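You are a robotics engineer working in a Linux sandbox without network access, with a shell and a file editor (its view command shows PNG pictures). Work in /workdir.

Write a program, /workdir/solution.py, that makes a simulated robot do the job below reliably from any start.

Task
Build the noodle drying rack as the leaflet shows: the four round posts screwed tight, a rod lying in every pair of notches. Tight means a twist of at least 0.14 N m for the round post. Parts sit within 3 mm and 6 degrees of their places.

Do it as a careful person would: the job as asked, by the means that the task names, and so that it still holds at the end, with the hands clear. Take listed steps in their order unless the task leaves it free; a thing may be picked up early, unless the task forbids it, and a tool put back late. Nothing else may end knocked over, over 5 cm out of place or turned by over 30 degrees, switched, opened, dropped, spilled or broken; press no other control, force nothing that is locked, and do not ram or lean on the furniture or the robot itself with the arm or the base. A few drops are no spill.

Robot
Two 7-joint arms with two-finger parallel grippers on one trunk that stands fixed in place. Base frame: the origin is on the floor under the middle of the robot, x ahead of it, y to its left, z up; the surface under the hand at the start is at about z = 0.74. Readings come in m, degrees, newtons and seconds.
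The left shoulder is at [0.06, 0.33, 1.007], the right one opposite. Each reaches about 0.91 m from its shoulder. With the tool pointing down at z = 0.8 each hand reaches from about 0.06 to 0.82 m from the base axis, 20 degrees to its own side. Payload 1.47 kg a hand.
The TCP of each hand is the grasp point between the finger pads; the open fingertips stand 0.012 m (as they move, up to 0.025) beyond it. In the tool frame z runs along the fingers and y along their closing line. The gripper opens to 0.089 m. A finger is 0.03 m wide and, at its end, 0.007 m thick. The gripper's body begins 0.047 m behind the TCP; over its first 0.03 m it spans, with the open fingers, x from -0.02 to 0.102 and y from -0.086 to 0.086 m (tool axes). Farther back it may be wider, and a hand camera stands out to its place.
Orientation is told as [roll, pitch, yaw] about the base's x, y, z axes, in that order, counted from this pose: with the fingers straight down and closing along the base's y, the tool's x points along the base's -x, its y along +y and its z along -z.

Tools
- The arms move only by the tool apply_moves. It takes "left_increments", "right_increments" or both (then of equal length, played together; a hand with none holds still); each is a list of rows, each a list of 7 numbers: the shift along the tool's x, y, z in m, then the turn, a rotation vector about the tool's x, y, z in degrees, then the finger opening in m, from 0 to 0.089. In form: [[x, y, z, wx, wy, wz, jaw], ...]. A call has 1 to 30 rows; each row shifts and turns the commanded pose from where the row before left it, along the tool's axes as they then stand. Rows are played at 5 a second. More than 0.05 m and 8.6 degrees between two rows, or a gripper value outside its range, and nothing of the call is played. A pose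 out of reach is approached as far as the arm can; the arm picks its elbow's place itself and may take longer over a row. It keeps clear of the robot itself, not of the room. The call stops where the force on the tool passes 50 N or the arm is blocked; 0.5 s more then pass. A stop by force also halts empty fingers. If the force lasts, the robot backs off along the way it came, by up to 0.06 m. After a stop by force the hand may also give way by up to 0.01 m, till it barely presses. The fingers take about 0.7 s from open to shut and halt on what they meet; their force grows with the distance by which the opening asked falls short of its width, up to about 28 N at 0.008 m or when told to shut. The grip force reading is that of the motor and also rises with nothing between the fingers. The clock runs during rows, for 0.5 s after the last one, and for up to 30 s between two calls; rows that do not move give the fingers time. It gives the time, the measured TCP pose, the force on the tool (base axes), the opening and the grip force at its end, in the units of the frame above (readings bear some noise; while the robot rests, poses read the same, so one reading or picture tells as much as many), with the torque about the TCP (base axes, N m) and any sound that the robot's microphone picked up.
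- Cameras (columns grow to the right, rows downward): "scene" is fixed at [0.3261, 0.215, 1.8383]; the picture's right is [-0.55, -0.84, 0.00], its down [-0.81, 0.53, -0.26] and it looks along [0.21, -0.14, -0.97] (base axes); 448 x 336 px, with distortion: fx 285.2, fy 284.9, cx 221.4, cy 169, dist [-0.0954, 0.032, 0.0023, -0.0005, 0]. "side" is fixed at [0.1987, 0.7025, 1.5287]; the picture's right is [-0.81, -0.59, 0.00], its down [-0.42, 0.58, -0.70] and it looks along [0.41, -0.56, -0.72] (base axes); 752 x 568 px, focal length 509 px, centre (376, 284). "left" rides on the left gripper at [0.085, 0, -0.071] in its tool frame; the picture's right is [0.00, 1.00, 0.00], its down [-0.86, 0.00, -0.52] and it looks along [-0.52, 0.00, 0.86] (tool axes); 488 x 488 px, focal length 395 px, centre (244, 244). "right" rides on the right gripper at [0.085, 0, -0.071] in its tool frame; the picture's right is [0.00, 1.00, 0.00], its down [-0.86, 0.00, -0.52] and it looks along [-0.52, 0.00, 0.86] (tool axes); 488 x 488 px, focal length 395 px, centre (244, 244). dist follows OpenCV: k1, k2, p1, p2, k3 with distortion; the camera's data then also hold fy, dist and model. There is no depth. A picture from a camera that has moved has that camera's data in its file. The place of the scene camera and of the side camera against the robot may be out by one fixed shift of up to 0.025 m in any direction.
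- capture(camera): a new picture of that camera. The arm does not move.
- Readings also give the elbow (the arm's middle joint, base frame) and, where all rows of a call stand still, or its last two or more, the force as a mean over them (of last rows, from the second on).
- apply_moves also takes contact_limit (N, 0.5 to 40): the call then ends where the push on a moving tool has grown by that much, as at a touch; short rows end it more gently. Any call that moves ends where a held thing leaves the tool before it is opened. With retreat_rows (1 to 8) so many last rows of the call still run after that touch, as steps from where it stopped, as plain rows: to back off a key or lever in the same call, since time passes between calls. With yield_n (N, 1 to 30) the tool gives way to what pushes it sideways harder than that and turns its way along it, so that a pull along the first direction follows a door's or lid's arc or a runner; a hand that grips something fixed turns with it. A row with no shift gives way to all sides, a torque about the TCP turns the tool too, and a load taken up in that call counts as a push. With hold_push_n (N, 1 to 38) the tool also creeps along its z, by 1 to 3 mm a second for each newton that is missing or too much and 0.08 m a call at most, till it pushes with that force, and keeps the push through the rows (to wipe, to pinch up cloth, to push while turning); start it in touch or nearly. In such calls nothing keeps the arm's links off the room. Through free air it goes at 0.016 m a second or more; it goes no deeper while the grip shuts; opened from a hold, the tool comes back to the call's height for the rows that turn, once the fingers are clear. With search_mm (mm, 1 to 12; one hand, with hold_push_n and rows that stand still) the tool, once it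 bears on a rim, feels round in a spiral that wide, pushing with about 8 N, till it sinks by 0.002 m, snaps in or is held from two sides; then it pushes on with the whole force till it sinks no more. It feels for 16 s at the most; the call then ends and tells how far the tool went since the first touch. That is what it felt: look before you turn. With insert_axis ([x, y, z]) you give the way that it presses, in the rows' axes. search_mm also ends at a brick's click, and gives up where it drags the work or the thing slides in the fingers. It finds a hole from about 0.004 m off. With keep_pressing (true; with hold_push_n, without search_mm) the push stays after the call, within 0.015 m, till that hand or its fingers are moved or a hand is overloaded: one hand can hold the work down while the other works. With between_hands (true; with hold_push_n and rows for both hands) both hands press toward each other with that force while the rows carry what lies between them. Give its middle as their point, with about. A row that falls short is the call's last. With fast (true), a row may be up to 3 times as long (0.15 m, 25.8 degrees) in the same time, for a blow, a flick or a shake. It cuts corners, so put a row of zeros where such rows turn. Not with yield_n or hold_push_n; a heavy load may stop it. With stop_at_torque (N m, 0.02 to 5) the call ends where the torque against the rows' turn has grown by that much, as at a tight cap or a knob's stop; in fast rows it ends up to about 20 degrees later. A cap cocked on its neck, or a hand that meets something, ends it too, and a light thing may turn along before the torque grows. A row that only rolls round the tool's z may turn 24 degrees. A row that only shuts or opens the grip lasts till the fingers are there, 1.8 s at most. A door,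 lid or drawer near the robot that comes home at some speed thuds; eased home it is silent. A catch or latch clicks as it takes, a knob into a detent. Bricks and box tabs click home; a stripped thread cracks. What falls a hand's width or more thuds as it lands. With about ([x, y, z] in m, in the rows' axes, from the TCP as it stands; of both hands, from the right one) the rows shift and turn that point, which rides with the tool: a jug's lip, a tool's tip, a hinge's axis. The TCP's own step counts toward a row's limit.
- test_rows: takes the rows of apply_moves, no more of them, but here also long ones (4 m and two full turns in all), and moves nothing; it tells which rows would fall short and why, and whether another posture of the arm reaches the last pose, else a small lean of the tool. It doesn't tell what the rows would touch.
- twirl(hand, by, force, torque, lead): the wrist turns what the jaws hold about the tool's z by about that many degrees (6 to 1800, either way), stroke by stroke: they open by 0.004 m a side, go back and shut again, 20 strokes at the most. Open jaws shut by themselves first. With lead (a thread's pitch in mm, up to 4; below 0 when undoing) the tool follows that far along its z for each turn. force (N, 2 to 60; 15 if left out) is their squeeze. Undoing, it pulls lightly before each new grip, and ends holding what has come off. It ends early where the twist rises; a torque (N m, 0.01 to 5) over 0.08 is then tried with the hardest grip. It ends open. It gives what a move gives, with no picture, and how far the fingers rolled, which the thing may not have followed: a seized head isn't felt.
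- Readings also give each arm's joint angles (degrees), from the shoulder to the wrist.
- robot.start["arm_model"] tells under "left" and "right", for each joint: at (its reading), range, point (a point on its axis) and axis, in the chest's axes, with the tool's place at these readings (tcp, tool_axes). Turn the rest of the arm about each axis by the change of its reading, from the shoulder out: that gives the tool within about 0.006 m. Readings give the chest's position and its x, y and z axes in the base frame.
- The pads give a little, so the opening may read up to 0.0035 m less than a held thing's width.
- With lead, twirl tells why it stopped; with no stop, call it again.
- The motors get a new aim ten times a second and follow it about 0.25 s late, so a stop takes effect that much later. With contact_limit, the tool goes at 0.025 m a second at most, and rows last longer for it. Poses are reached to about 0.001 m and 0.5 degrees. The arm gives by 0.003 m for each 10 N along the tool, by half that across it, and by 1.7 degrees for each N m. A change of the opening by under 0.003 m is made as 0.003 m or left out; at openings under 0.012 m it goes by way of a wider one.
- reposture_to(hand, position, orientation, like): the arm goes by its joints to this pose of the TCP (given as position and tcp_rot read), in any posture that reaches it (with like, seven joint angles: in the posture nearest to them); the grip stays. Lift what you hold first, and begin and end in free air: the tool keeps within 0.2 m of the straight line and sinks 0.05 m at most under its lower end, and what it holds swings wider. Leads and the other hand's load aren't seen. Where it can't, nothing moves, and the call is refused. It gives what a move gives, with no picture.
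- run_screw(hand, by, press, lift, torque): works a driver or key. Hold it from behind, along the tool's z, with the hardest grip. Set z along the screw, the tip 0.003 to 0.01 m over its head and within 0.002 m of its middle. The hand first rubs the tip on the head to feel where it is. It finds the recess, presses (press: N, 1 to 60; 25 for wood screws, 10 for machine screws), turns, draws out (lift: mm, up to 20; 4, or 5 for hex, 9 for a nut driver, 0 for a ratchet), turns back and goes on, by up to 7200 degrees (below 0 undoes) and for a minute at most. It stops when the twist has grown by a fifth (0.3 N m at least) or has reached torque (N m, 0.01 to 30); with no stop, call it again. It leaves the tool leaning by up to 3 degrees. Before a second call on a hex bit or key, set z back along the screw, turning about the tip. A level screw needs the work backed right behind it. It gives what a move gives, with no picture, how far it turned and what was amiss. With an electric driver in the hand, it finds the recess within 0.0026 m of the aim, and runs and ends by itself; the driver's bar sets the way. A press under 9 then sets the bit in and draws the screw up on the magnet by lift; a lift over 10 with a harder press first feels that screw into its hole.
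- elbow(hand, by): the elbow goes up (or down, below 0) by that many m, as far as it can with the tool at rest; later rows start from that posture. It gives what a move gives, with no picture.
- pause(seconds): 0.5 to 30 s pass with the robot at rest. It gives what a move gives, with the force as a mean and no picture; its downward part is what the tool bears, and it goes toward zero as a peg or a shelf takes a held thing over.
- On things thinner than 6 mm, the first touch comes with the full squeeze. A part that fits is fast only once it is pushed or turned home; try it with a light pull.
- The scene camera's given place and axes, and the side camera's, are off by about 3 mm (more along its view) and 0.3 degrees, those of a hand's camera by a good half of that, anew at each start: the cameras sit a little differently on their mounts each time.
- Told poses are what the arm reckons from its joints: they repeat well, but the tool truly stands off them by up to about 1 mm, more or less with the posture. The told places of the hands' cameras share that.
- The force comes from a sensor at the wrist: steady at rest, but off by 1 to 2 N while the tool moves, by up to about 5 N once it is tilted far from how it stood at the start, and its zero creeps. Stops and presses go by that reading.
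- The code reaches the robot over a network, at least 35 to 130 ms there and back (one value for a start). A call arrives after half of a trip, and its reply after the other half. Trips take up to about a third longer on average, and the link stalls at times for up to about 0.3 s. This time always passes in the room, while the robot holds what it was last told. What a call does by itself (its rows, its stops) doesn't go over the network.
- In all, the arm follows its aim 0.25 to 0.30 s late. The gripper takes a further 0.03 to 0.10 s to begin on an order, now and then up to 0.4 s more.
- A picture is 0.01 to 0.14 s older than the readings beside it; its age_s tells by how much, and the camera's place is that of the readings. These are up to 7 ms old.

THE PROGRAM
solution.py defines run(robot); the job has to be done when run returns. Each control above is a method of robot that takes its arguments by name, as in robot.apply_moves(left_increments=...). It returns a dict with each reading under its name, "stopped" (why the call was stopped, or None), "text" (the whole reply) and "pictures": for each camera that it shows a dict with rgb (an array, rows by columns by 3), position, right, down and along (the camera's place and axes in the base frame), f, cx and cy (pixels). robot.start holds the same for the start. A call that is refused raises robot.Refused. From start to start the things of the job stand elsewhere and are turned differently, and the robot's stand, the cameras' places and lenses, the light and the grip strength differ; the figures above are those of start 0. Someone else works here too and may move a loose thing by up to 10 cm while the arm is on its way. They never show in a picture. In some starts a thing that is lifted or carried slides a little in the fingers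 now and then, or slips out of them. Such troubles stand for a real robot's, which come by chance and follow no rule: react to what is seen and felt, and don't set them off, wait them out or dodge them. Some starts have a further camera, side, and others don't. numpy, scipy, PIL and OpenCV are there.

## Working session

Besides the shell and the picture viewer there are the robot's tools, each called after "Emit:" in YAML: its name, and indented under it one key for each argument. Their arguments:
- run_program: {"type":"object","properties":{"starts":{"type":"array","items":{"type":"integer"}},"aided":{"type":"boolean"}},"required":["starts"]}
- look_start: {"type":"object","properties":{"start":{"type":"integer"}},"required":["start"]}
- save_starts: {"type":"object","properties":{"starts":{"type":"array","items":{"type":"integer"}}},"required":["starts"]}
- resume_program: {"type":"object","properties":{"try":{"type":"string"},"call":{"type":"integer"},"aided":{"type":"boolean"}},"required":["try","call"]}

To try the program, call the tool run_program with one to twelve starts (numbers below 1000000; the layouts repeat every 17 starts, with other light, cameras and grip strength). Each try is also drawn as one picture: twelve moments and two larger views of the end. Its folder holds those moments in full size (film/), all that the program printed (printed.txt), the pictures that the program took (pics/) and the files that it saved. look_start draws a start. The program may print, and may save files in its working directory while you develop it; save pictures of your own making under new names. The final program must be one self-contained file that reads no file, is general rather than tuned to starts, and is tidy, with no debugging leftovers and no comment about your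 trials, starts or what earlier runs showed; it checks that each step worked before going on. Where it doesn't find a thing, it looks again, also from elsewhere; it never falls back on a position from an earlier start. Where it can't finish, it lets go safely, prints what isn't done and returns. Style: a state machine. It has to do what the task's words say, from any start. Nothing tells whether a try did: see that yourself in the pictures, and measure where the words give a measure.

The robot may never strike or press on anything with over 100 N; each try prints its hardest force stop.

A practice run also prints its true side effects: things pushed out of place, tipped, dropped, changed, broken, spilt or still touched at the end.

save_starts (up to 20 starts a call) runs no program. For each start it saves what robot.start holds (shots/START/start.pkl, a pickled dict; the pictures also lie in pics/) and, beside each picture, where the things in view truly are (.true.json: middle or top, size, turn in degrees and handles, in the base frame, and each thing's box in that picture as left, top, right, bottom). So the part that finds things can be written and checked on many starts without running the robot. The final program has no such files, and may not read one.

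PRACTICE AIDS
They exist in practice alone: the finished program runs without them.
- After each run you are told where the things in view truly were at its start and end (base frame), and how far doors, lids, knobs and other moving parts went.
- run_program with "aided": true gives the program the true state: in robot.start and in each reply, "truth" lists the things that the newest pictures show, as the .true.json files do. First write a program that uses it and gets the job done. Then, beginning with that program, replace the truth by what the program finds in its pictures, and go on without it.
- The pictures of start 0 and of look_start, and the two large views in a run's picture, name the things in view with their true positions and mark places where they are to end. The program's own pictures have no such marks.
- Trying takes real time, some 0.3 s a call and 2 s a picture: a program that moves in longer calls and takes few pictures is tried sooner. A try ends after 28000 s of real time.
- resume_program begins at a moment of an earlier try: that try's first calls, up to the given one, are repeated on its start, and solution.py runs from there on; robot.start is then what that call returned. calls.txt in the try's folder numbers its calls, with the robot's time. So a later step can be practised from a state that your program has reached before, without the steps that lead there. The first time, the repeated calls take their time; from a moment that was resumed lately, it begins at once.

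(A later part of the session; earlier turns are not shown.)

```bash
cd /workdir && cat src/d_arm.py src/e_scene.py
```

```text
# ---------------------------------------------------------------- the arms

SHOULDERS = {"left": np.array([0.06, 0.33, 1.007]), "right": np.array([0.06, -0.33, 1.007])}
CAMERA = np.array([0.085, 0.0, -0.071])
JAW_OPEN = 0.089
MAX_ROWS = 30
TOUCH = 4.0             # newtons
MAX_STRETCH = 0.638
MAX_WRIST_TURN = 125.0
WRIST, FOREARM_RADIUS = 0.247, 0.08        # the wrist lies this far behind the tool point


class Halted(Exception):
    """A move that should have gone through free air did not get there."""


class OutOfReach(Halted):
    """The arm's joints did not let it get there."""


class Arm:
    """One arm with its camera: moves along straight lines and keeps its latest readings."""

    def __init__(self, robot, name):
        self.robot, self.name = robot, name
        self.reading = robot.start
        self.jaw = min(self.read("width"), JAW_OPEN)
        self.side = 1 if name == "left" else -1
        self.shoulder = SHOULDERS[name]
        self.mount, self.balance = np.eye(4), np.ones(3)
        self.load = None        # the part in the fingers, with its pose in the tool frame
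        self.aim = self.pose    # the commanded pose, from which the rows count

    def read(self, key):
        return self.reading[f"{self.name}_{key}"]

    @property
    def pose(self):
        attitude = Rotation.from_euler("xyz", self.read("tcp_rot"), degrees=True).as_matrix()
        return pose(self.read("position"), attitude @ FINGERS_DOWN)

    def twist(self, centre):
        """The torque on the tool about the vertical through `centre`, as the sensor reads it."""
        return self.read("ft_torque")[2] + np.cross(self.pose[:3, 3] - centre, self.read("ft_force"))[2]

    def bearing(self, point):
        return heading(np.asarray(point) - self.shoulder)

    @staticmethod
    def wrist(tool):
        return tool[..., :3, 3] - WRIST * tool[..., :3, 2]

    def stretch(self, tool):
        """Distance from the shoulder to the wrist's joint when the tool stands at `tool`."""
        reach = self.wrist(tool) - self.shoulder
        ahead = np.sum(reach * tool[..., :3, 2], -1)
        return np.hypot(ahead, length(reach - ahead[..., None] * tool[..., :3, 2]) - 0.076)

    def wrist_turn(self, tool):
        """Roughly how far the last joint is from the middle of its range."""
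        return wrapped(yaw_of(tool) - self.bearing(self.wrist(tool)) - 180.0)

    def forearm_gap(self, tool, balls):
        """The smallest gap between the forearm, with the elbow on the low side, and any of the balls."""
        wrist = self.wrist(tool)
        back = self.shoulder + 0.6 * (MAX_STRETCH - self.stretch(tool)) * Z - wrist
        share = np.clip((balls[:, :3] - wrist) @ back / (back @ back), 0.0, 1.0)
        return np.min(length(wrist + share[:, None] * back - balls[:, :3]) - balls[:, 3], initial=1.0) - FOREARM_RADIUS

    def relaxed_joints(self):
        """Roughly the joint angles that give the present pose with the elbow straight up."""
        joints = np.array(self.read("joint angles"))
        joints[::2] = self.side * np.array([-self.bearing(self.wrist(self.pose)), 0.0, 0.0, self.wrist_turn(self.pose)])
        return joints

    @property
    def winding(self):
        """How far the shoulder's joints have drifted from the relaxed posture."""
        return np.abs(self.relaxed_joints() - self.read("joint angles"))[:3].max()

    def unwind(self):
        with contextlib.suppress(self.robot.Refused):
            self.reading = self.robot.reposture_to(hand=self.name, position=self.read("position"),
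                                                   orientation=self.read("tcp_rot"), like=self.relaxed_joints().tolist())
            self.aim = self.pose

    def effort(self, tool):
        """How awkward a tool pose is; infinite where the arm cannot take it."""
        stretch, wrist, lean = self.stretch(tool), np.abs(self.wrist_turn(tool)), length(lean_of(tool))
        cost = (np.maximum(stretch - 0.59, 0.0) / 0.03) ** 2 + (wrist / 90.0) ** 2 + (lean / 22.0) ** 2 + lean / 40.0
        return np.where((stretch < MAX_STRETCH) & (wrist < MAX_WRIST_TURN) & (lean < 62.0), cost, np.inf)

    def within_reach(self, tool):
        """The pose, drawn toward the shoulder as far as it takes to reach it."""
        for _ in range(60):
            if self.stretch(tool) < MAX_STRETCH:
                break
            tool = shifted(tool, -0.004 * toward(self.bearing(tool[:3, 3])))
        return tool

    def overhead(self, camera):
        """The tool pose that puts the camera at this point, looking nearly straight down."""
        outward = self.bearing(camera) / 2
        rotation = hand_rotation(180.0 + outward, 28.0 * toward(outward))
        return self.within_reach(pose(camera - rotation @ CAMERA, rotation))

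    def path(self, goals, step, sweep):
        """Poses from here through `goals`; the hand turns the way its last joint allows."""
        poses, start = [], self.aim
        wound = self.side * self.read("joint angles")[6]
        wound += wrapped(self.wrist_turn(start) - wound)
        for goal in goals:
            yaw, lean, shift = yaw_of(start), lean_of(start), goal[:3, 3] - start[:3, 3]
            spin, swing = wrapped(yaw_of(goal) - yaw), lean_of(goal) - lean
            if abs(spin) > 10.0 or length(shift) > 0.1:
                spin += 360.0 * round((self.wrist_turn(goal) - wound - spin) / 360.0)
            count = int(np.ceil(max(length(shift) / step, (abs(spin) + length(swing)) / sweep, 1.0)))
            poses += [pose(start[:3, 3] + share * shift, hand_rotation(yaw + share * spin, lean + share * swing))
                      for share in np.arange(1, count + 1) / count]
            start, wound = goal, wound + spin + wrapped(self.wrist_turn(goal) - wound - spin)
        return poses

    def rows(self, poses):
        """Increments through `poses`, rounded as the robot rounds them, and the pose that they lead to."""
        rows, aim = [], self.aim
        for goal in poses:
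            change = inverse(aim) @ goal
            shift, spin = np.round(change[:3, 3], 4), np.round(rotation_vector(change[:3, :3]), 1)
            rows.append([*shift.tolist(), *spin.tolist(), round(float(self.jaw), 4)])
            aim = aim @ pose(shift, turn(spin))
        return rows, aim

    def can_follow(self, goals):
        rows, _ = self.rows(self.path(goals, 0.5, 60.0))
        reply = self.robot.test_rows(**{f"{self.name}_increments": rows[:MAX_ROWS]})
        return f"{self.name} hand would fall short" not in reply

    def play(self, poses, **options):
        """Goes through `poses`, a row each; returns why it was stopped, or None."""
        for batch in np.array_split(poses, int(np.ceil(len(poses) / MAX_ROWS))):
            rows, aim = self.rows(batch)
            self.reading = self.robot.apply_moves(**{f"{self.name}_increments": rows}, **options)
            error = inverse(aim) @ self.pose
            on_course = length(error[:3, 3]) < 0.003
            cut_short = self.reading["stopped"] or f"{self.name} hand out of reach" in self.reading["text"]
            if cut_short or "hold_push_n" in options or not (on_course or options):
                trust = 1.0
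            else:       # the readings scatter about the commanded pose, so they only slowly correct it
                trust = on_course * min(0.25 + 2.0 * length((aim - self.aim)[:3, 3]), 0.8)
            self.aim = aim @ pose(trust * error[:3, 3], turn(rotation_vector(error[:3, :3]), trust))
            if self.reading["stopped"]:
                return self.reading["stopped"]
            if cut_short and (self.distance_to(poses[-1]) > 0.004 or length(rotation_vector(error[:3, :3])) > 3.0):
                raise OutOfReach("the arm fell short")
        return None

    def distance_to(self, tool):
        return length((tool - self.pose)[:3, 3])

    def follow(self, poses):
        """Goes through `poses` in free air."""
        stopped = self.play(poses)
        if not stopped and 0.004 < self.distance_to(poses[-1]) < 0.03:
            stopped = self.play(self.path(poses[-1:], 0.015, 5.0))
        if stopped or self.distance_to(poses[-1]) > 0.008:
            raise Halted(stopped or "the arm lags behind")

    def move(self, *goals, step=0.02):
        self.follow(self.path(goals, step, 7.5))

    def rise(self, by):
        with contextlib.suppress(OutOfReach):
            self.follow([self.within_reach(tool) for tool in self.path([shifted(self.aim, by * Z)], 0.012, 7.5)])

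    def feel_through(self, *goals, force=TOUCH, step=0.004):
        """Goes slowly through `goals` or up to the first touch; tells whether it was stopped."""
        return bool(self.play(self.path(goals, step, 2.0), contact_limit=force))

    def set_jaw(self, opening):
        self.jaw = opening
        self.play([self.aim])

    def snapshot(self):
        """A picture, and the things at the hand that stand in its way."""
        in_hand = [fingers(self.pose, self.read("width"))]
        if self.load:
            in_hand.append(Part(self.load.shape, self.pose @ self.load.pose))
        return self.robot.capture(camera=self.name)["pictures"][self.name], in_hand

    def view(self, snapshot=None):
        return View(*(snapshot or self.snapshot()), self.name, self.mount, self.balance)


# ---------------------------------------------------------------- what is where

STOCK = {RAIL: 4, ROD: 8, ROUND_POST: 4, SQUARE_POST: 4}
GOOD_FIT, FAIR_FIT = 0.45, 0.35
THREAD, PITCH = 0.0042, 0.001       # a round post slides onto its stud up to THREAD above its seat
TOLERANCE = {SQUARE_POST: 0.0027, ROUND_POST: 0.0027, RAIL: 0.0022, ROD: 0.002}
MAX_CORRECTIONS = 4


class Slot:
    """A place on the rack; `entry` is how far above it a part first meets what holds it."""

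    def __init__(self, step, shape, place, entry, supports=()):
        self.step, self.shape, self.place, self.entry, self.supports = step, shape, place, entry, supports
        self.part, self.tight = None, False
        self.correction = None      # the shift that the part needs although it sits on its supports
        self.attempts, self.corrections = 0, 0

    def fill(self, part):
        self.part, self.tight, self.correction = part, False, None

    @property
    def done(self):
        return self.part is not None and self.correction is None and (self.tight or self.shape is not ROUND_POST)

    def __str__(self):
        return f"step {self.step}, {self.shape.name} at {np.round(self.place[:3, 3], 3).tolist()} on the base"


def rack_slots():
    """The places of all parts, by the steps of the leaflet (step 1 is the base itself)."""
    slots, holders = [], [[]] * 4
    for step, shape, level in ((2, SQUARE_POST, 0.0), (5, ROUND_POST, POST + RAIL_BODY)):
        into, onto = (TENON, STUD) if shape is SQUARE_POST else (STUD - RAIL_BODY, PIN)
        posts = [Slot(step, shape, pose((x, y, level)), into, below) for (x, y), below in zip(HOLES, holders)]
        rails = [Slot(step + 1, RAIL, pose((pair[0].place[0, 3], 0.0, level + POST), turn(Z, 90) @ LYING), onto, pair)
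                 for pair in (posts[:2], posts[2:])]
        rods = [Slot(step + 2, ROD, pose((0.0, y, level + POST + RAIL_BODY + ROD_RADIUS), LYING), 0.009, rails)
                for y in NOTCHES]
        slots, holders = slots + posts + rails + rods, [[post] for post in posts]
    return slots


class Ground:
    """Heights of the table, the trays and other things, taken from their colours."""

    def __init__(self, views, base, parts):
        parts = [part for part in parts if lowest(part) > (TABLE + TRAY) / 2]
        colour = Survey(views, parts).colours((TABLE + TRAY) / 2)
        wooden = np.logical_or(*material(colour)).astype(np.uint8)
        edge = int(np.median(np.argmax(cv2.erode(wooden, np.ones((9, 1))), 0))) - 4
        self.edge = Survey.grid[max(edge, 0), 0, 0]
        on_base = outside_base(base.pose, np.dstack([Survey.grid, wooden])) < 0.006
        other = ((wooden == 0) & ~on_base & (Survey.grid[..., 0] > self.edge + 0.004)).astype(np.uint8)
        other = cv2.morphologyEx(other, cv2.MORPH_CLOSE, np.ones((3, 3)))
        count, labels = cv2.connectedComponents(cv2.morphologyEx(other, cv2.MORPH_OPEN, np.ones((21, 21))))
        laden = {labels[self.cells(part.middle)] for part in parts}
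        self.heights = np.full(labels.shape, TABLE, np.float32)
        for label in range(1, count):
            patch = (labels == label).astype(np.uint8)
            corners = cv2.minAreaRect(cv2.findNonZero(patch))
            if label in laden:
                cv2.fillConvexPoly(self.heights, np.rint(cv2.boxPoints(corners)).astype(np.int32), TRAY)
            else:
                patch = cv2.morphologyEx(cv2.dilate(patch, np.ones((31, 31))) * other, cv2.MORPH_CLOSE, np.ones((13, 13)))
                depth = cv2.distanceTransform(patch, cv2.DIST_L2, 3) * CELL
                patch = (patch > 0) & (self.heights == TABLE)
                self.heights[patch] = TABLE + np.minimum(0.02 + 1.5 * depth[patch], 0.2)
        self.room = cv2.distanceTransform((self.heights < TABLE + 0.001).astype(np.uint8), cv2.DIST_L2, 3) * CELL
        self.heights = cv2.dilate(self.heights, np.ones((3, 3)))

    @staticmethod
    def cells(points):
        index = np.rint((np.asarray(points)[..., :2] - Survey.grid[0, 0]) / CELL).astype(int)
        return tuple(np.moveaxis(np.clip(index, 0, np.array(Survey.grid.shape[:2]) - 1), -1, 0))


def outside_base(base, points):
    """How far points lie outside the outline of the base at pose `base`."""
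    return np.max(np.abs(carried(inverse(base), points)[..., :2]) - BASE_HALF, -1)


class Scene:
    """The base, the parts on it and the loose ones, kept up to date from pictures."""

    def __init__(self):
        self.base, self.ground = None, None
        self.slots, self.loose = rack_slots(), []
        self.holders = np.zeros((0, 4))      # cups, pegs and cradles on the trays, as balls
        self.mirages = []                    # matches that a closer look did not bear out
        self.snags = []                      # tool poses at which a move was stopped

    def rack(self):
        return [self.base] + [slot.part for slot in self.slots if slot.part]

    def others(self, *parts):
        return [part for part in self.rack() + self.loose if part not in parts]

    def missing(self, shape):
        return STOCK[shape] - sum(part.shape is shape for part in self.others())

    def height(self, points):
        on_base = outside_base(self.base.pose, points) < 0.003
        return np.maximum(self.ground.heights[Ground.cells(points)], BASE_TOP * on_base)

    def forget(self, part):
        self.loose = [other for other in self.loose if other is not part]
        for slot in self.slots:
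            if slot.part is part:
                slot.fill(None)

    def obstacles(self, *but):
        return np.vstack([self.holders] + [part.balls() for part in self.others(self.base, *but)])

    def open_space(self, *but):
        """For every cell of the ground, how far around it is level and bare."""
        heights = self.height(np.dstack([Survey.grid, self.ground.heights])).astype(np.float32)
        bare = (cv2.morphologyEx(heights, cv2.MORPH_GRADIENT, np.ones((3, 3))) < 0.002) & (heights < BASE_TOP + 0.001)
        bare &= Survey.grid[..., 0] > self.ground.edge
        bare[Ground.cells(self.obstacles(*but))] = False
        return cv2.distanceTransform(bare.astype(np.uint8), cv2.DIST_L2, 3) * CELL

    def headroom(self, tool, opening):
        """How far the hand stays above the ground."""
        corners = carried(tool, hand_corners(opening))
        return np.min(corners[:, 2] - self.height(corners))

    def clearance(self, arm, tool, opening, obstacles, load=None):
        """The smallest gap between the arm, with what it holds, and everything else; the ground may come closer."""
        gap = min(hand_gap(hand_boxes(opening), tool, obstacles), arm.forearm_gap(tool, obstacles),
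                  self.headroom(tool, opening) + 0.003)
        return min(gap, self.part_clearance(Part(load.shape, tool @ load.pose), obstacles)) if load else gap

    def part_clearance(self, part, obstacles, sagging=False):
        """The smallest gap around a held part; if `sagging`, also when it slides down and tips in the fingers."""
        balls = part.balls()[::2]
        sag = sagging * (0.014 + 0.5 * length(balls[:, :2] - part.middle[:2]))
        offsets = balls[:, None, :3] - obstacles[:, :3]
        offsets[..., 2] -= np.clip(offsets[..., 2], 0.0, sag[:, None])
        gaps = length(offsets) - balls[:, 3:] - obstacles[:, 3]
        return min(gaps.min(initial=1.0), np.min(balls[:, 2] - balls[:, 3] - sag - self.height(balls[:, :3])))

    def misgiving(self, tools):
        """A cost for tool poses like those at which a move was stopped."""
        return sum(3.0 * (length((tools - snag)[..., :2, 3]) < 0.02) * (likeness(tools, snag) > 2.95) for snag in self.snags)

    def target(self, slot):
        """Where the slot's part belongs, going by the parts that carry it."""
        place = self.base.pose @ slot.place
        supports = [support.part for support in slot.supports if support.part]
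        if not supports:
            return place
        if slot.shape is ROD:
            points = [min(carried(rail.pose, [(RAIL_BODY, 0, notch) for notch in NOTCHES]),
                          key=lambda point: length(point - place[:3, 3])) for rail in supports]
        else:
            points = [carried(post.pose, (0, 0, POST + 0.02)) for post in supports]
        shift = (np.mean(points, 0) - place[:3, 3]) * (1, 1, 0)
        if slot.shape is ROD:
            shift -= place[:3, 2] * (shift @ place[:3, 2])
        if len(points) == 2:
            place = turned(place, place[:3, 3], Z, wrapped(heading(points[1] - points[0]) - heading(place[:3, 2]), 180))
        return shifted(place, shift)

    def misplacement(self, slot, part):
        """How far the part is from the slot's place; infinite unless it sits on the slot's supports."""
        place = self.base.pose @ slot.place
        offset = part.middle - Part(slot.shape, place).middle
        if slot.shape in STANDING:      # a post cannot sink below its seat
            offset[2] = max(offset[2] - THREAD * (slot.shape is ROUND_POST), 0.0)
        tilt = abs(wrapped(angle_between(part.pose[:3, 2], place[:3, 2]), 180))
        tilt = max(tilt, angle_between(part.pose[:3, 0], Z)) if slot.shape is RAIL else tilt
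        return length(offset[:2]) if length(offset[:2]) < 0.011 and abs(offset[2]) < 0.004 and tilt < 5.0 else np.inf

    def way_home(self, slot):
        """The level shift that brings the slot's part to its target."""
        return (Part(slot.shape, self.target(slot)).middle - slot.part.middle) * (1, 1, 0)

    def measure(self, part, views, shift, spin):
        """Where a resting part is in a close look, if it is near where it was thought to be; else None."""
        spread, others = [shift, shift, 0.0007, 0.4, 0.4, spin], self.others(part)
        found = fit([part], views, others, pose(part.middle), spread)
        result = Part(part.shape, found.motion @ part.pose)
        if found.score < FAIR_FIT or not has_its_colour(result, found.score, views, others):
            return None
        for step in (-0.034, -0.017, 0.017, 0.034) if part.shape is RAIL else ():      # its teeth repeat
            rival = Part(RAIL, result.pose @ pose(step * Z))
            if fit([rival], views, others, pose(rival.middle), spread).score > found.score + 0.04:
                return None
        return result.pose

    def locate(self, part, views, shift, tilt, least=GOOD_FIT):
        """Fits a part's pose, searching on where the match is a poor one; returns the score, or 0 if not found."""
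        roll = 0.0 if part.shape in (ROUND_POST, ROD) else tilt
        vaguest = [0.002, 0.002, 0.0005, 0, 0, 12.0] if part.shape is SQUARE_POST else [0.0005, 0.0005, 0.008, 0, 0, 0]
        best, views = Fit(np.eye(4), 0.0, 0, None), from_one_camera(part, views)
        for stage, spread in enumerate(([shift] * 3 + [tilt, tilt, roll], vaguest,
                                        [1.5 * shift] * 3 + [3 * tilt, 3 * tilt, 6 * roll], [0.001] * 3 + [1.0, 1.0, roll])):
            if stage == 0 or stage == 1 and part.shape is ROD or 0.2 < best.score < 0.66:
                trial = Part(part.shape, best.motion @ part.pose)
                found = fit([trial], views, self.others(part), pose(trial.middle, trial.pose[:3, :3]), spread)
                if found.score > best.score and found.seen > 30:
                    best = found._replace(motion=found.motion @ best.motion)
        moved = Part(part.shape, best.motion @ part.pose)
        if best.score < least or lowest(moved) < TABLE - 0.004:
            return 0.0
        if not has_its_colour(moved, best.score, views, self.others(part)):
            return 0.0
        part.pose = moved.pose
        return best.score

    def sight_rack(self, views, focus, shift=0.002, spin=0.7, within=np.inf):
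        """The motion from where the rack is believed to stand to where these views show it; None if they do not."""
        found = fit(self.rack(), views, self.loose, pose(focus), [shift, shift, 0.0005, 0.0, 0.0, spin], within)
        return found.motion if found.score > FAIR_FIT else None

    def refit_rack(self, views, shift=0.002, spin=0.7):
        """Measures anew where the base stands, with everything on it; tells whether it was seen."""
        motion = self.sight_rack(views, self.base.middle, shift, spin)
        if motion is not None:
            self.move_rack(shifted(motion, (BASE_TOP - (motion @ self.base.pose)[2, 3]) * Z))
        return motion is not None

    def move_rack(self, motion):
        riders = [part for part in self.loose if outside_base(self.base.pose, part.middle) < 0.0]
        for part in self.rack() + riders:
            part.pose = motion @ part.pose

    def find_base(self, views):
        """Looks for the base all over the table; what stands on it goes along."""
        best = Fit(None, FAIR_FIT, 0, None)
        for guess in Survey(views).candidates(BASE, RESTS[BASE][0], TABLE, 6):
            found = fit([guess], views, [], guess.pose, [0.004, 0.004, 0.0, 0.0, 0.0, 1.5])
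            if found.score > best.score:
                best = found._replace(motion=found.motion @ guess.pose)
        if best.motion is None:
            return False
        self.base = self.base or Part(BASE, best.motion)
        flip = pose(rotation=turn(Z, 180 * (best.motion[:3, 0] @ self.base.pose[:3, 0] < 0)))
        self.move_rack(best.motion @ flip @ inverse(self.base.pose))
        return True

    def is_borne(self, part):
        """Whether the part rests on something: low down, on the base, or on other parts."""
        over_base = outside_base(self.base.pose, part.balls()[:, :3]).min() < 0.0
        return (lowest(part) < (BASE_TOP + 0.006 if over_base else TRAY + 0.016)
                or max(overlap(part, other) for other in self.others(part)) > -0.005)

    def find_loose(self, views, shape, floors, rests, tries):
        """Adds the best matches for the missing parts of one shape."""
        survey, scored = Survey(views, self.others(self.base)), []
        for floor, rest in itertools.product(floors, rests):
            for guess in survey.candidates(shape, rest, floor, tries * (1 + self.missing(shape))):
                contact = max(overlap(guess, other) for other in self.others())
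                if contact < 0.008 and (floor <= BASE_TOP or contact > -0.008):
                    score = self.locate(guess, views, 0.003, 1.5)
                    doubted = any(length(guess.middle - mirage.middle) < 0.008 for mirage in self.mirages)
                    if score > GOOD_FIT + 0.15 * doubted and self.is_borne(guess):
                        scored.append((score, guess))
        for _, part in sorted(scored, key=lambda entry: -entry[0]):
            if self.missing(shape) > 0 and all(overlap(part, other) < 0.005 for other in self.others()):
                self.loose.append(part)

    def take_stock(self, views):
        """Keeps the loose parts that are still in place and looks for the others, in likely places first."""
        self.loose = [part for part in self.loose if self.locate(part, views, 0.002, 1.0, FAIR_FIT + 0.04)]
        for slot in self.slots:         # a part may have dropped right into its place
            supported = all(support.part for support in slot.supports)
            if not slot.part and supported and self.missing(slot.shape) > 0 and not self.occupants(slot):
                part = Part(slot.shape, self.target(slot))
                if self.locate(part, views, 0.0015, 0.7, GOOD_FIT + 0.05) and np.isfinite(self.misplacement(slot, part)):
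                    slot.fill(part)
        on_rack = sorted({BASE_TOP + slot.place[2, 3] + 0.022 for slot in self.slots if slot.part and slot.shape is RAIL})
        stages = (([TRAY - 0.001], lambda shape: RESTS[shape][:1], 3),
                  ([TRAY - 0.004, BASE_TOP] + on_rack, RESTS.get, 3),
                  ([TRAY - 0.003, BASE_TOP], leaning_rests, 1))
        for (floors, rests, tries), shape in itertools.product(stages, STOCK):
            if self.missing(shape) > 0:
                self.find_loose(views, shape, floors, rests(shape), tries)

    def covered(self, slot):
        """Whether other parts of the rack rest on the slot's part or hide it."""
        return any(slot in other.supports or other.shape is slot.shape is ROD and other.step > slot.step
                   for other in self.slots if other.part)

    def review(self, views):
        """Measures the topmost parts of the rack and notes which of them are gone, unseated or shifted."""
        for slot in reversed(self.slots):
            if not slot.part or self.covered(slot):
                continue
            part, before, slot.correction = slot.part, slot.part.pose, None
            if not self.locate(part, views, 0.0015, 0.7, FAIR_FIT):
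                print(f"{slot}: not seen there")
                slot.fill(None)
            elif np.isinf(self.misplacement(slot, part)) and not slot.tight:
                print(f"{slot}: not seated")
                slot.fill(None)
                self.loose.append(part)
            elif TOLERANCE[slot.shape] < self.misplacement(slot, part) < np.inf and slot.corrections < MAX_CORRECTIONS:
                slot.correction = self.way_home(slot)
            elif slot.shape in STANDING:
                part.pose = before

    def occupants(self, slot):
        """The loose parts that lie where the slot's part belongs."""
        return [part for part in self.loose if overlap(part, Part(slot.shape, self.target(slot))) > -0.002]

    def note_holders(self):
        """Remembers the cups, pegs and cradles that the parts rest in at the start."""
        for part in self.loose:
            if part.shape in (SQUARE_POST, ROUND_POST) and part.pose[2, 2] > 0.98:
                radius = 0.013 if part.shape is SQUARE_POST else 0.005
                self.holders = np.vstack([self.holders, [*part.pose[:2, 3], TRAY + 0.004, radius]])
            elif part.shape is ROD and part.pose[2, 3] > TRAY + 0.011:
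                cradles = carried(part.pose, [(0, 0, -0.11), (0, 0, 0.11)]) - 0.008 * Z
                self.holders = np.vstack([self.holders, np.column_stack([cradles, (0.011, 0.011)])])
```

```bash
cd /workdir && cat src/f_plan.py
```

```text
# ---------------------------------------------------------------- planning

PAD = 0.011             # how far the fingertips reach past the line along which they hold a part
SHALLOW_PAD = -0.0035   # the same for a part that is only tipped or swept
LIFT = 0.035            # the straight way up that frees a part from what holds it
TIPPING = 55.0
STROKE_STEP = 8
TILTS = (0, 8, -8, 15, -15, 22, -22, 30, -30, 38, -38, 46, -46)

# How a part is held: its width, the opening to approach with, places along it to hold it by (best first), further ones
# for laying it aside, the steps in which the fingers can go round it, and the turns that leave it looking the same.
Handling = namedtuple("Handling", "width opening holds spare_holds roll_step symmetries")
Plan = namedtuple("Plan", "arm part grip opening goal cost")


def symmetries(roll_step, flips):
    return np.array([pose(rotation=turn(X, flip) @ turn(Z, roll)) for flip in flips for roll in range(0, 360, roll_step)])


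def on_axis(*heights, x=0.0):
    return [(x, 0.0, z) for z in heights]


POST_HOLDS = on_axis(POST - 0.016, POST - 0.028, POST - 0.042)
HANDLING = {
    SQUARE_POST: Handling(0.022, 0.037, POST_HOLDS, on_axis(0.035, 0.016), 90, symmetries(90, [0])),
    ROUND_POST: Handling(0.022, 0.037, POST_HOLDS, on_axis(0.035, 0.016), 15, symmetries(15, [0])),
    RAIL: Handling(0.022, 0.035, on_axis(0, 0.034, -0.034, x=0.0125), on_axis(0.06, -0.06, 0.085, -0.085, x=0.0125),
                   90, symmetries(360, [0, 180])),
    ROD: Handling(0.012, 0.021, on_axis(0, 0.025, -0.025, 0.05, -0.05, 0.075, -0.075), on_axis(0.1, -0.1, 0.125, -0.125),
                  15, symmetries(15, [0, 180]))}


def grasps(scene, part, pad=PAD, anywhere=False):
    """Tool poses that hold the part with the fingertips clear of the ground, and a cost for each."""
    handling = HANDLING[part.shape]
    first_roll = heading(part.pose[2, :2]) + 90.0 if handling.roll_step < 90 else 0.0
    tools, costs = [], []
    for roll in range(0, 360, handling.roll_step):
        closing = part.pose[:3, :3] @ toward(first_roll + roll)
        if abs(closing[2]) > (0.3 if handling.roll_step < 90 else 0.72):
            continue
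        for tilt, (rank, hold) in itertools.product(TILTS, enumerate(handling.holds + anywhere * handling.spare_holds)):
            along = turn(closing, tilt) @ unit(closing * closing[2] - Z)
            tool = pose(carried(part.pose, hold) - (finger_tip(0.0) - pad) * along,
                        np.column_stack([np.cross(closing, along), closing, along]))
            back = max(0.002 - scene.headroom(tool, handling.opening), 0.0) / max(-along[2], 0.1)
            slant = abs(along @ part.pose[:3, 2])
            if (pad - back) * np.sqrt(max(1 - slant ** 2, 0.0)) + 0.015 * slant > min(pad - 0.001, 0.004) and back < 0.015:
                tools.append(shifted(tool, -back * along))
                costs.append(0.3 * rank + 30.0 * back)
    return np.reshape(tools, (-1, 4, 4)), np.array(costs)


def strain(arm, tools):
    return np.maximum(arm.effort(tools), arm.effort(shifted(tools, LIFT * Z)))


def access(scene, arm, tool, opening, obstacles):
    """The clearance of a hand that comes straight down to `tool`."""
    return min(scene.clearance(arm, shifted(tool, height * Z), opening, obstacles) for height in (0.0, 0.02, 0.05))


def released(tool, shape):
    """The pose that lets go of a part without the lower finger sinking."""
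    handling = HANDLING[shape]
    return shifted(tool, abs(tool[2, 1]) * (handling.opening - handling.width) / 2 * Z)


def plans(scene, arms, parts, goals, **manner):
    """Ways to bring one of `parts` to one of the poses `goals`, roomy and easy ones first."""
    tables, totals = [], []
    for part in parts:
        tools, costs = grasps(scene, part, **manner)
        apart = max(outside_base(scene.base.pose, part.balls()[:, :3]).min(), 0.0)      # the rack soon shuts in near parts
        for order, arm in enumerate(arms):
            cost = costs + strain(arm, tools) + scene.misgiving(tools) + 0.3 * order + 1.5 * apart + 25.0 * min(apart, 0.12)
            picks = tools[np.isfinite(cost)]
            places = goals @ (inverse(part.pose) @ picks)[:, None]
            total = cost[np.isfinite(cost), None] + strain(arm, places) + scene.misgiving(places)
            tables += [(arm, part, picks, places, *index) for index in np.argwhere(np.isfinite(total))]
            totals += total[np.isfinite(total)].tolist()
    obstacles = {part: scene.obstacles(part) for part in parts}

    @functools.lru_cache(maxsize=None)
    def room_to_pick(arm, part, tool):
        tool, opening = np.frombuffer(tool).reshape(4, 4), HANDLING[part.shape].opening
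        return min(access(scene, arm, tool, opening, obstacles[part]), hand_gap(hand_boxes(opening)[10:], tool, part.balls()))

    order, tight = np.argsort(totals), []
    for index in order:
        arm, part, picks, places, pick, place = tables[index]
        opening = HANDLING[part.shape].opening
        room = room_to_pick(arm, part, picks[pick].tobytes())
        if room > 0.0005:
            room = min(room, access(scene, arm, released(places[pick, place], part.shape), opening, obstacles[part]))
            plan = Plan(arm, part, inverse(picks[pick]) @ part.pose, opening, goals[place], totals[index])
            if room > 0.003:
                yield plan
            elif room > 0.0005:
                tight.append(plan)
            if tight and totals[index] > tight[0].cost + 2.0:
                yield tight.pop(0)
    yield from tight


def resting_places(scene, part, rotation, near):
    """Poses of the part, with these axes or turned about the vertical, on bare level ground; nearest first."""
    space, places = scene.open_space(part), []
    spots = Survey.grid[::12, ::12].reshape(-1, 2)
    for angle in range(0, 360, 30):
        axes = turn(Z, angle) @ rotation
        footprint = spots[:, None] + (part.shape.balls[:, :3] @ axes.T)[:, :2]
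        room = np.minimum(space[Ground.cells(footprint)].min(1), 0.05)
        for spot, margin in zip(spots[room > 0.022], room[room > 0.022]):
            height = scene.height(np.append(spot, 0.0)) - np.min(part.shape.edges[:, 0] @ axes[2])
            places.append((length(spot - near[:2]) - 8.0 * margin, pose([*spot, height], axes)))
    return [place for _, place in sorted(places, key=lambda entry: entry[0])]


def rail_roll(rail):
    return angle_between(rail[:3, 0], Z)


def detours(scene, arms, part, goals=None):
    """Ways to lay a part on a bare spot, from where it can go to one of `goals`; a rail on its side is tipped up."""
    variants = HANDLING[part.shape].symmetries[::max(1, 90 // HANDLING[part.shape].roll_step // 2)]
    if part.shape is RAIL and rail_roll(part.pose) > 60.0:
        roll = 90.0 * round(rail_roll(part.pose) / 90.0) - TIPPING
        places = resting_places(scene, part, LYING @ turn(Z, roll), part.middle)[:400:2]
        if places:
            yield from plans(scene, arms, [part], (np.array(places)[:, None] @ variants).reshape(-1, 4, 4), pad=SHALLOW_PAD)
        return
    for place in resting_places(scene, part, LYING, (part.middle + scene.base.middle) / 2)[:420:7]:
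        start, part.pose = part.pose, place
        useful = goals is None or next(plans(scene, arms, [part], goals), None)
        part.pose = start
        if useful:
            yield from itertools.islice(plans(scene, arms, [part], place @ variants, anywhere=True), 2)


def nudges(scene, arms, parts):
    """Ways to sweep parts that lie too close to a ledge away from it, between the open fingers."""
    for part in parts:
        for distance in () if len(grasps(scene, part)[0]) else (0.012, -0.012, 0.018, -0.018):
            moved = Part(part.shape, shifted(part.pose, distance * unit(np.cross(Z, part.pose[:3, 2]))))
            if scene.part_clearance(moved, scene.obstacles(part)) > -0.003 and len(grasps(scene, moved)[0]):
                yield from plans(scene, arms, [part], moved.pose[None], pad=SHALLOW_PAD)


def come_to_rest(shape, where):
    """Where a part ends up that is let go at this pose: a rail that leans on an edge falls over."""
    if shape is not RAIL:
        return where
    corners = carried(where, RAIL.edges[:, 0])
    fall = rail_roll(where) - 90.0 * np.floor((rail_roll(where) + 10.0) / 90.0)
    return turned(where, corners[corners[:, 2].argmin()], unit(np.cross(where[:3, 0], Z)), fall)


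def sag_room(scene, arm, tools, obstacles):
    """The gap that the held part keeps at these tool poses even if it slides and tips."""
    return min(scene.part_clearance(Part(arm.load.shape, tool @ arm.load.pose), obstacles, sagging=True) for tool in tools)


def route(scene, arm, goal, step):
    """Poses from here to `goal`, by the lowest way over the things in between."""
    start, obstacles = arm.aim, scene.obstacles()
    opening = round(arm.read("width"), 3)
    wanted = min(0.015, *(scene.clearance(arm, end, opening, obstacles, arm.load) - 0.002 for end in (start, goal)))
    heights = np.arange(max(start[2, 3], goal[2, 3]), max(start[2, 3], goal[2, 3], 1.19) + 0.01, 0.025)
    best, least_lack = None, np.inf
    for height in heights if arm.load else (0.0, *heights):
        corners = [shifted(end, (height - end[2, 3]) * Z) for end in (start, goal) if height > end[2, 3] + 0.002]
        poses = arm.path([corner for corner in corners for _ in range(2)] + [goal], step, 7.5)
        poses = [arm.within_reach(tool) for tool in poses[:-1]] + [goal]
        lack = max(wanted - min(scene.clearance(arm, tool, opening, obstacles, arm.load) for tool in poses), 0.0)
        if arm.load:
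            level = [tool for tool in poses if tool[2, 3] > height - 0.003]
            lack += 0.1 * max(0.003 - sag_room(scene, arm, level, obstacles), 0.0)
        if lack < least_lack - 0.0005 or lack == 0.0:
            best, least_lack = poses, lack
        if lack == 0.0:
            break
    return best


def lookout(scene, arm, slot, place, other_side):
    """The lowest safe tool pose beside the way down to `place` from which the camera sees past the held part."""
    ahead = unit(place[:3, 0] * (1, 1, 0)) * {ROD: 0.06, RAIL: 0.03}.get(slot.shape, 0.0)
    spots = sorted((shifted(place, ahead + 0.04 * side * unit(place[:3, 1] * (1, 1, 0))) for side in (-1, 1)),
                   key=arm.stretch, reverse=other_side)
    obstacles, opening = scene.obstacles(), round(arm.read("width"), 3)
    best, best_room = None, -np.inf
    for height, spot in itertools.product(slot.entry + np.arange(0.035, 0.22, 0.01), spots):
        tools = [arm.within_reach(shifted(tool, height * Z)) for tool in (spot, place)]
        room = min(sag_room(scene, arm, tools, obstacles), *(scene.clearance(arm, tool, opening, obstacles) for tool in tools))
        if room > best_room:
            best, best_room = tools[0], room
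        if room > 0.004:
            break
    return best


def strokes(scene, arm, post):
    """The tool poses of the longest easy stroke that screws the standing round post down."""
    hold, obstacles = carried(post.pose, POST_HOLDS[0]), scene.obstacles(post)
    opening, outward = HANDLING[ROUND_POST].opening, arm.bearing(hold)
    best, best_merit = [], -np.inf
    for lean in TILTS[:1] + TILTS[1::2]:
        rotation = hand_rotation(180.0 + outward, lean * toward(outward))
        middle = pose(hold - (finger_tip(0.0) - PAD) * rotation[:, 2], rotation)

        def usable(tool):
            return np.isfinite(arm.effort(shifted(tool, 0.015 * Z))) and scene.clearance(arm, tool, opening, obstacles) > 0.003

        halves = [list(itertools.takewhile(usable, (turned(middle, hold, Z, way * angle) for angle in range(first, 101, STROKE_STEP))))
                  for way, first in ((1, 0), (-1, STROKE_STEP))]
        stroke = halves[0][::-1] + halves[1] if halves[0] else []
        if len(stroke) > 3 and len(stroke) - 0.45 * lean > best_merit:
            best, best_merit = stroke, len(stroke) - 0.45 * lean
    return best


PUSH_OPENING = 0.07
Push = namedtuple("Push", "arm tools base")


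def awkwardness(scene, arms, bases):
    """For each pose of the base, how hard its top places are for the arms that have the parts at hand."""
    total = np.zeros(len(bases))
    for slot in scene.slots[10:]:
        stock = [part.middle for part in scene.loose if part.shape is slot.shape] or [scene.base.middle]
        arm = min(arms, key=lambda arm: length(arm.shoulder - np.mean(stock, 0)))
        tools, costs = grasps(scene, Part(slot.shape, scene.base.pose @ slot.place))
        tools = bases[:, None] @ (inverse(scene.base.pose) @ tools[costs < 0.2])
        total += np.minimum(strain(arm, tools).min(1), 25.0)
    return total


def base_room(scene, base):
    """The margin that the base at this pose keeps from the table's edge, the trays and loose parts."""
    rim = carried(base, BASE.edges[:, 0])
    parts = np.vstack([part.balls() for part in scene.loose] + [[0, 0, 0, 0]])
    return min(rim[:, 0].min() - scene.ground.edge + 0.015, scene.ground.room[Ground.cells(rim)].min() - 0.012,
               np.min(outside_base(base, parts[:, :3]) - parts[:, 3]) - 0.025)


def pushes(scene, arms):
    """Ways to slide the base, with two fingertips on one side, to where the rack is easier to build."""
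    base, slides = scene.base.pose, []
    room = min(base_room(scene, base) - 0.001, 0.0)
    for side, slant, distance, spin in itertools.product(range(4), (-18, -9, 0, 9, 18), np.arange(0.02, 0.13, 0.01),
                                                         (-14, -7, 0, 7, 14)):
        depth, width = np.roll(BASE_HALF, side)
        inward, along = base[:3, :3] @ toward(90 * side), base[:3, :3] @ toward(90 * side + 90)
        # where on that side a push gives this motion, for a plate that rubs evenly all over
        offset = -(0.1 ** 2 * np.radians(spin) / distance + depth * toward(slant)[1]) / toward(slant)[0]
        steps = [turned(shifted(base, share * distance * turn(Z, slant + share * spin / 2) @ inward),
                        base[:3, 3] + share * distance * turn(Z, slant + share * spin / 2) @ inward, Z, share * spin)
                 for share in np.linspace(0.0, 1.0, 5)]
        if abs(offset) < width - 0.055 and all(base_room(scene, step) > room for step in steps[:0:-1]):
            slides.append((base[:3, 3] - depth * inward + offset * along, inward, steps, 10 * distance + 0.03 * abs(spin)))
    costs = awkwardness(scene, arms, np.array([slide[2][-1] for slide in slides] + [base]))
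    costs[:-1] += [slide[3] + 5.0 for slide in slides]
    obstacles = scene.obstacles()
    for index in itertools.takewhile(lambda index: index < len(slides), np.argsort(costs)):
        contact, inward, steps, _ = slides[index]
        for lean, arm, flip in itertools.product((0, 10, 18, 25, 32, 38), arms, (0, 180)):
            rotation = hand_rotation(heading(inward) + flip, -lean * inward)
            low = max(scene.height(contact - 0.03 * inward), TABLE) + 0.006
            corner = contact - (BASE_TOP - low) * (np.tan(np.radians(lean)) * inward + Z)
            tool = pose(corner - finger_tip(PUSH_OPENING) * rotation[:, 2] - 0.015 * (turn(np.cross(Z, inward), lean) @ inward),
                        rotation)
            tools = [shifted(tool, -0.014 * inward)] + [step @ inverse(base) @ tool for step in steps]
            if np.isfinite(strain(arm, np.array(tools))).all() and access(scene, arm, tools[0], PUSH_OPENING, obstacles) > 0.004 \
                    and all(hand_gap(hand_boxes(PUSH_OPENING), tool, obstacles) > 0.004 for tool in tools):
                yield Push(arm, tools, steps[-1])
                break
```

```bash
cd /workdir && sed -n 1,290p src/g_states.py
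```

```text
# ---------------------------------------------------------------- the state machine

class State(enum.Enum):
    START = "raise the hands out of the way"
    SURVEY = "look over the table and find the parts"
    SHIFT_BASE = "slide the base to where its far places can be reached"
    CHOOSE = "take the next place in the leaflet's order and plan for it"
    APPROACH = "go over the part and look at it"
    NUDGE = "sweep the part away from a ledge"
    GRASP = "take the part"
    CARRY = "bring it over its place and look at both"
    SEAT = "lower it into its place by feel"
    PUT_DOWN = "lay it on a bare spot instead"
    ADJUST = "shift a seated part to the middle of its place"
    CHECK = "look whether it sits"
    TIGHTEN = "screw a round post down"
    INSPECT = "measure the rack after a step of the leaflet"
    RECOVER = "get clear after a move was stopped"
    FINISH = "take the hands away and report"
    DONE = "return"


SURVEY_POINTS = ((0.50, 0.46), (0.71, 0.46), (0.71, 0.26), (0.50, 0.26), (0.50, 0.06), (0.71, 0.06))
HOVER = 0.07
SLIGHTLY_WOUND, BADLY_WOUND = 22.0, 65.0
SEATING_FORCE = 8.0     # newtons
FULL_TWIST, GOOD_TWIST, LEAST_TWIST = 0.2, 0.17, 0.15       # newton metres
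TURNING_GRIP, MOST_TURNS, MOST_STROKES = 0.016, 7, 80
MAX_ATTEMPTS, MAX_SURVEYS, MAX_HALTS = 10, 16, 20


class Builder:
    """Each state is the method of its name, which does its work, checks it and returns the next state."""

    def __init__(self, robot):
        self.robot = robot
        self.arms = [Arm(robot, "right"), Arm(robot, "left")]       # the one at work comes first
        self.scene = Scene()
        self.slot, self.plan, self.purpose = None, None, None       # the purpose is the state that the plan leads to
        self.goal, self.sighting = None, None       # the held part's pose in its slot, and a close look's correction
        self.inspected = 1          # the last step of the leaflet that was seen to be right
        self.surveys, self.fruitless, self.halts, self.shifts = 0, 0, 0, 0

    def run(self):
        state = State.START
        while state is not State.DONE:
            try:
                state = getattr(self, state.name.lower())()
            except Exception as trouble:        # whatever went wrong, the hand has to get clear
                print(f"stopped while trying to {state.value}: {trouble}")
                self.halts += 1
                if state is State.FINISH:
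                    state = self.report()
                else:
                    state = State.RECOVER if self.halts < MAX_HALTS + 5 else State.FINISH

    # ------------------------------------------------------------ moves and looks that several states use

    @property
    def arm(self):
        return self.arms[0]

    def travel(self, goal):
        arm = self.arm
        if self.scene.ground:
            arm.follow(route(self.scene, arm, goal, 0.02 if arm.load else 0.035))
        else:
            arm.move(goal, step=0.035)

    def head_for(self, goal):
        """Travels as near as the arm gets to `goal`, or to a roomy place above it, and relaxes the arm there."""
        arm, scene = self.arm, self.scene
        arm.jaw = arm.jaw if arm.load else JAW_OPEN
        while scene.ground and goal[2, 3] < 1.2 and scene.clearance(arm, goal, JAW_OPEN, scene.obstacles(), arm.load) < 0.045:
            goal = arm.within_reach(shifted(goal, 0.02 * Z))
        with contextlib.suppress(OutOfReach):
            self.travel(goal)
            if SLIGHTLY_WOUND < arm.winding < BADLY_WOUND:
                arm.unwind()

    def park(self):
        """Takes the hand aside and high up, where even a badly wound arm has room to relax."""
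        arm = self.arm
        rotation = hand_rotation(180.0 + 20.0 * arm.side, (15.0, 0.0))
        for _ in range(2):
            self.head_for(pose(np.array([0.42, 0.5 * arm.side, 1.2]) - rotation @ CAMERA, rotation))
            if arm.winding < BADLY_WOUND or arm.pose[2, 3] < 1.1:
                break
            arm.unwind()

    def use(self, arm):
        if arm is not self.arm or arm.winding > BADLY_WOUND:
            self.park()
        if arm is not self.arm:
            self.arms.reverse()

    def snapshot_from(self, camera):
        self.head_for(self.arm.overhead(np.asarray(camera)))
        return self.arm.snapshot()

    def rack_views(self, offsets=((-1, -1), (-1, 1), (1, 1), (1, -1))):
        top = max(part.balls()[:, 2].max() for part in self.scene.rack())
        middle = self.scene.base.middle * (1, 1, 0) + max(top + 0.32, 1.15) * Z - 0.03 * X
        return [self.arm.view(self.snapshot_from(middle + 0.064 * np.array([x, y, 0]))) for x, y in offsets]

    def calibrate(self, snapshots):
        """Finds how the camera sits on the hand, from views of the base with the hand turned three ways."""
        arm, base = self.arm, self.scene.base
        outward = arm.bearing(base.middle)
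        spot = arm.shoulder + min(length((base.middle - arm.shoulder)[:2]), 0.64) * toward(outward)
        arm.move(pose([*spot[:2], 1.05], hand_rotation(180.0 + outward)), step=0.035)
        views = []
        for spin in (-120.0, 0.0, 120.0):
            arm.move(pose([*spot[:2], 0.96], hand_rotation(180.0 + outward + spin)), step=0.035)
            views.append(arm.view())
        arm.rise(0.1)
        views += [arm.view(snapshot) for snapshot in snapshots]
        found = fit([base], views, [], base.pose, [0.003, 0.003, 0, 0, 0, 1.0], mount_spread=[0.0015, 0.0015, 0.004, 0.2, 0.2, 0.2])
        if found.score > FAIR_FIT:
            arm.mount, base.pose = arm.mount @ found.mount, found.motion @ base.pose

    def let_go(self, shape):
        """Opens the fingers and draws them back."""
        arm = self.arm
        arm.jaw, arm.load = HANDLING[shape].opening, None
        tool = released(arm.aim, shape)
        arm.play([tool] * 3)
        arm.move(arm.within_reach(tool @ pose(-0.03 * Z)), step=0.008)
        arm.rise(HOVER - 0.025)

    def lose_sight_of(self, part):
        print(f"a {part.shape.name} is not where it was seen")
        self.scene.forget(part)
        self.scene.mirages.append(part)
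        return State.SURVEY

    # ------------------------------------------------------------ the states

    def start(self):
        for _ in range(2):
            self.arms.reverse()
            self.arm.jaw = JAW_OPEN
            self.arm.rise(max(1.08 - self.arm.pose[2, 3], 0.0))
            self.park()
        return State.SURVEY

    def survey(self):
        scene, first = self.scene, self.scene.ground is None
        if self.surveys == MAX_SURVEYS:
            return State.FINISH
        elsewhere = 0.05 * toward(137.0 * self.surveys) * (self.surveys > 0)
        self.surveys += 1
        snapshots = {}
        for arm in list(self.arms):
            self.use(arm)
            snapshots[arm] = [self.snapshot_from(elsewhere + (x, y * arm.side, 1.19)) for x, y in SURVEY_POINTS]

        def views():
            return [arm.view(snapshot) for arm in self.arms for snapshot in snapshots[arm]]

        if first:
            for arm in self.arms:
                arm.balance = white_balance([picture for picture, _ in snapshots[arm]])
            if not scene.find_base(views()):
                return State.SURVEY
            for arm in list(self.arms):
                self.use(arm)
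                self.calibrate(snapshots[arm])
            scene.take_stock(views())
            scene.ground = Ground(views(), scene.base, scene.loose)
            scene.note_holders()
        else:
            if not scene.refit_rack(views(), 0.004, 1.5) and not scene.find_base(views()):
                return State.SURVEY
            close_views = self.rack_views()
            scene.refit_rack(close_views)
            scene.review(close_views)
            scene.take_stock(views() + close_views)
        missing = {shape.name: scene.missing(shape) for shape in STOCK if scene.missing(shape) > 0}
        self.fruitless = self.fruitless + 1 if missing else 0
        if missing:
            print(f"not found: {missing}")
        return State.SURVEY if 0 < self.fruitless < 3 else State.SHIFT_BASE

    def shift_base(self):
        scene = self.scene
        if self.shifts == 4 or len(scene.rack()) > 1:
            return State.CHOOSE
        for push in itertools.islice(pushes(scene, list(self.arms)), 12):
            self.use(push.arm)
            if self.arm.can_follow([shifted(push.tools[0], LIFT * Z), *push.tools]):
                break
        else:
            return State.CHOOSE
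        self.shifts += 1
        arm = self.arm
        arm.jaw = PUSH_OPENING
        self.travel(arm.within_reach(shifted(push.tools[0], HOVER * Z)))
        if scene.refit_rack([arm.view()]):
            arm.move(shifted(push.tools[0], LIFT * Z))
            if not arm.feel_through(push.tools[0]):
                arm.play(arm.path(push.tools[1:], 0.005, 2.0), contact_limit=30)
                scene.move_rack(arm.pose @ inverse(push.tools[1]))
                arm.move(arm.within_reach(arm.pose @ inverse(push.tools[1]) @ push.tools[0]), step=0.005)
            arm.rise(HOVER)
        views = self.rack_views()
        return State.SHIFT_BASE if scene.find_base(views) and scene.refit_rack(views) else State.SURVEY

    def choose(self):
        scene = self.scene
        unfinished = [slot for slot in scene.slots if not slot.done]
        step = min((slot.step for slot in unfinished), default=scene.slots[-1].step + 1)
        self.inspected = min(self.inspected, step - 1)
        if self.inspected < step - 1:
            return State.INSPECT
        if not unfinished:
            return State.FINISH
        slot = self.slot = max((slot for slot in unfinished if slot.step == step), key=lambda slot: (
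            bool(slot.part or scene.occupants(slot)), length(scene.target(slot)[:3, 3] - self.arm.shoulder)))
        if slot.correction is not None:
            slot.corrections += 1
        elif slot.attempts >= MAX_ATTEMPTS:
            return State.FINISH
        else:
            slot.attempts += 1
            if slot.part:
                return State.TIGHTEN
        for self.purpose, options in self.ways_to_fill(slot):
            for self.plan in itertools.islice(options, 25):
                pick, place = np.array([self.plan.part.pose, self.plan.goal]) @ inverse(self.plan.grip)
                self.use(self.plan.arm)
                if self.arm.can_follow([shifted(pick, LIFT * Z), pick, shifted(place, LIFT * Z), place]):
                    return State.APPROACH
        print(f"{slot}: no way to get a part there")
        if slot.part:
            slot.correction, slot.corrections = None, MAX_CORRECTIONS
            return State.CHOOSE
        slot.attempts += 2
        return State.SURVEY

    def ways_to_fill(self, slot):
        """Groups of plans, each with its purpose; what lies in the slot is moved first."""
        scene, arms, occupants = self.scene, list(self.arms), self.scene.occupants(slot)
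        if slot.part:
            yield State.ADJUST, plans(scene, arms, [slot.part], shifted(slot.part.pose, slot.correction)[None])
            return
        goals = scene.target(slot) @ HANDLING[slot.shape].symmetries
        parts = [part for part in occupants or scene.loose if part.shape is slot.shape]
        if slot.attempts == 1:      # before the rack grows in the way
            yield State.NUDGE, nudges(scene, arms, parts)
        if len(occupants) <= 1:
            yield State.CARRY, plans(scene, arms, parts, goals)
        for part in occupants or parts:
            yield State.PUT_DOWN, detours(scene, arms, part, None if occupants else goals)
        yield State.NUDGE, nudges(scene, arms, parts)

    def approach(self):
        arm, scene, part = self.arm, self.scene, self.plan.part
        if part.shape is ROD:       # its ends, and the second rail, are out of sight from close by
            if not scene.refit_rack(self.rack_views([(0, 0)])):
                return State.SURVEY
            where = scene.measure(part, [arm.view(self.snapshot_from(part.middle + 0.33 * Z - 0.02 * X))], 0.003, 0.7)
            if where is None:
                return self.lose_sight_of(part)
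            part.pose = where
        arm.jaw = self.plan.opening
        self.travel(arm.within_reach(shifted(part.pose @ inverse(self.plan.grip), HOVER * Z)))
        if not self.follow_with_eye(part, 0.003):
            return self.lose_sight_of(part)
        return State.NUDGE if self.purpose is State.NUDGE else State.GRASP

    def follow_with_eye(self, part, shift):
        where = self.scene.measure(part, [self.arm.view()], shift, 2.5)
        if where is not None:
            lengthwise = (where[:3, 3] - part.pose[:3, 3]) @ where[:3, 2] if part.shape is ROD else 0.0
            part.pose = shifted(where, -lengthwise * where[:3, 2])
        return where is not None

    def straddle(self):
        """Lowers the open fingers round the planned part."""
        arm, pick = self.arm, self.plan.part.pose @ inverse(self.plan.grip)
        if arm.feel_through(arm.within_reach(shifted(pick, (HOVER - 0.015) * Z)), shifted(pick, LIFT * Z), pick):
            if arm.pose[2, 3] - pick[2, 3] > 0.004:
                raise Halted("the fingers met something on the way down")
            arm.rise(0.0015)

    def nudge(self):
        arm, part = self.arm, self.plan.part
```

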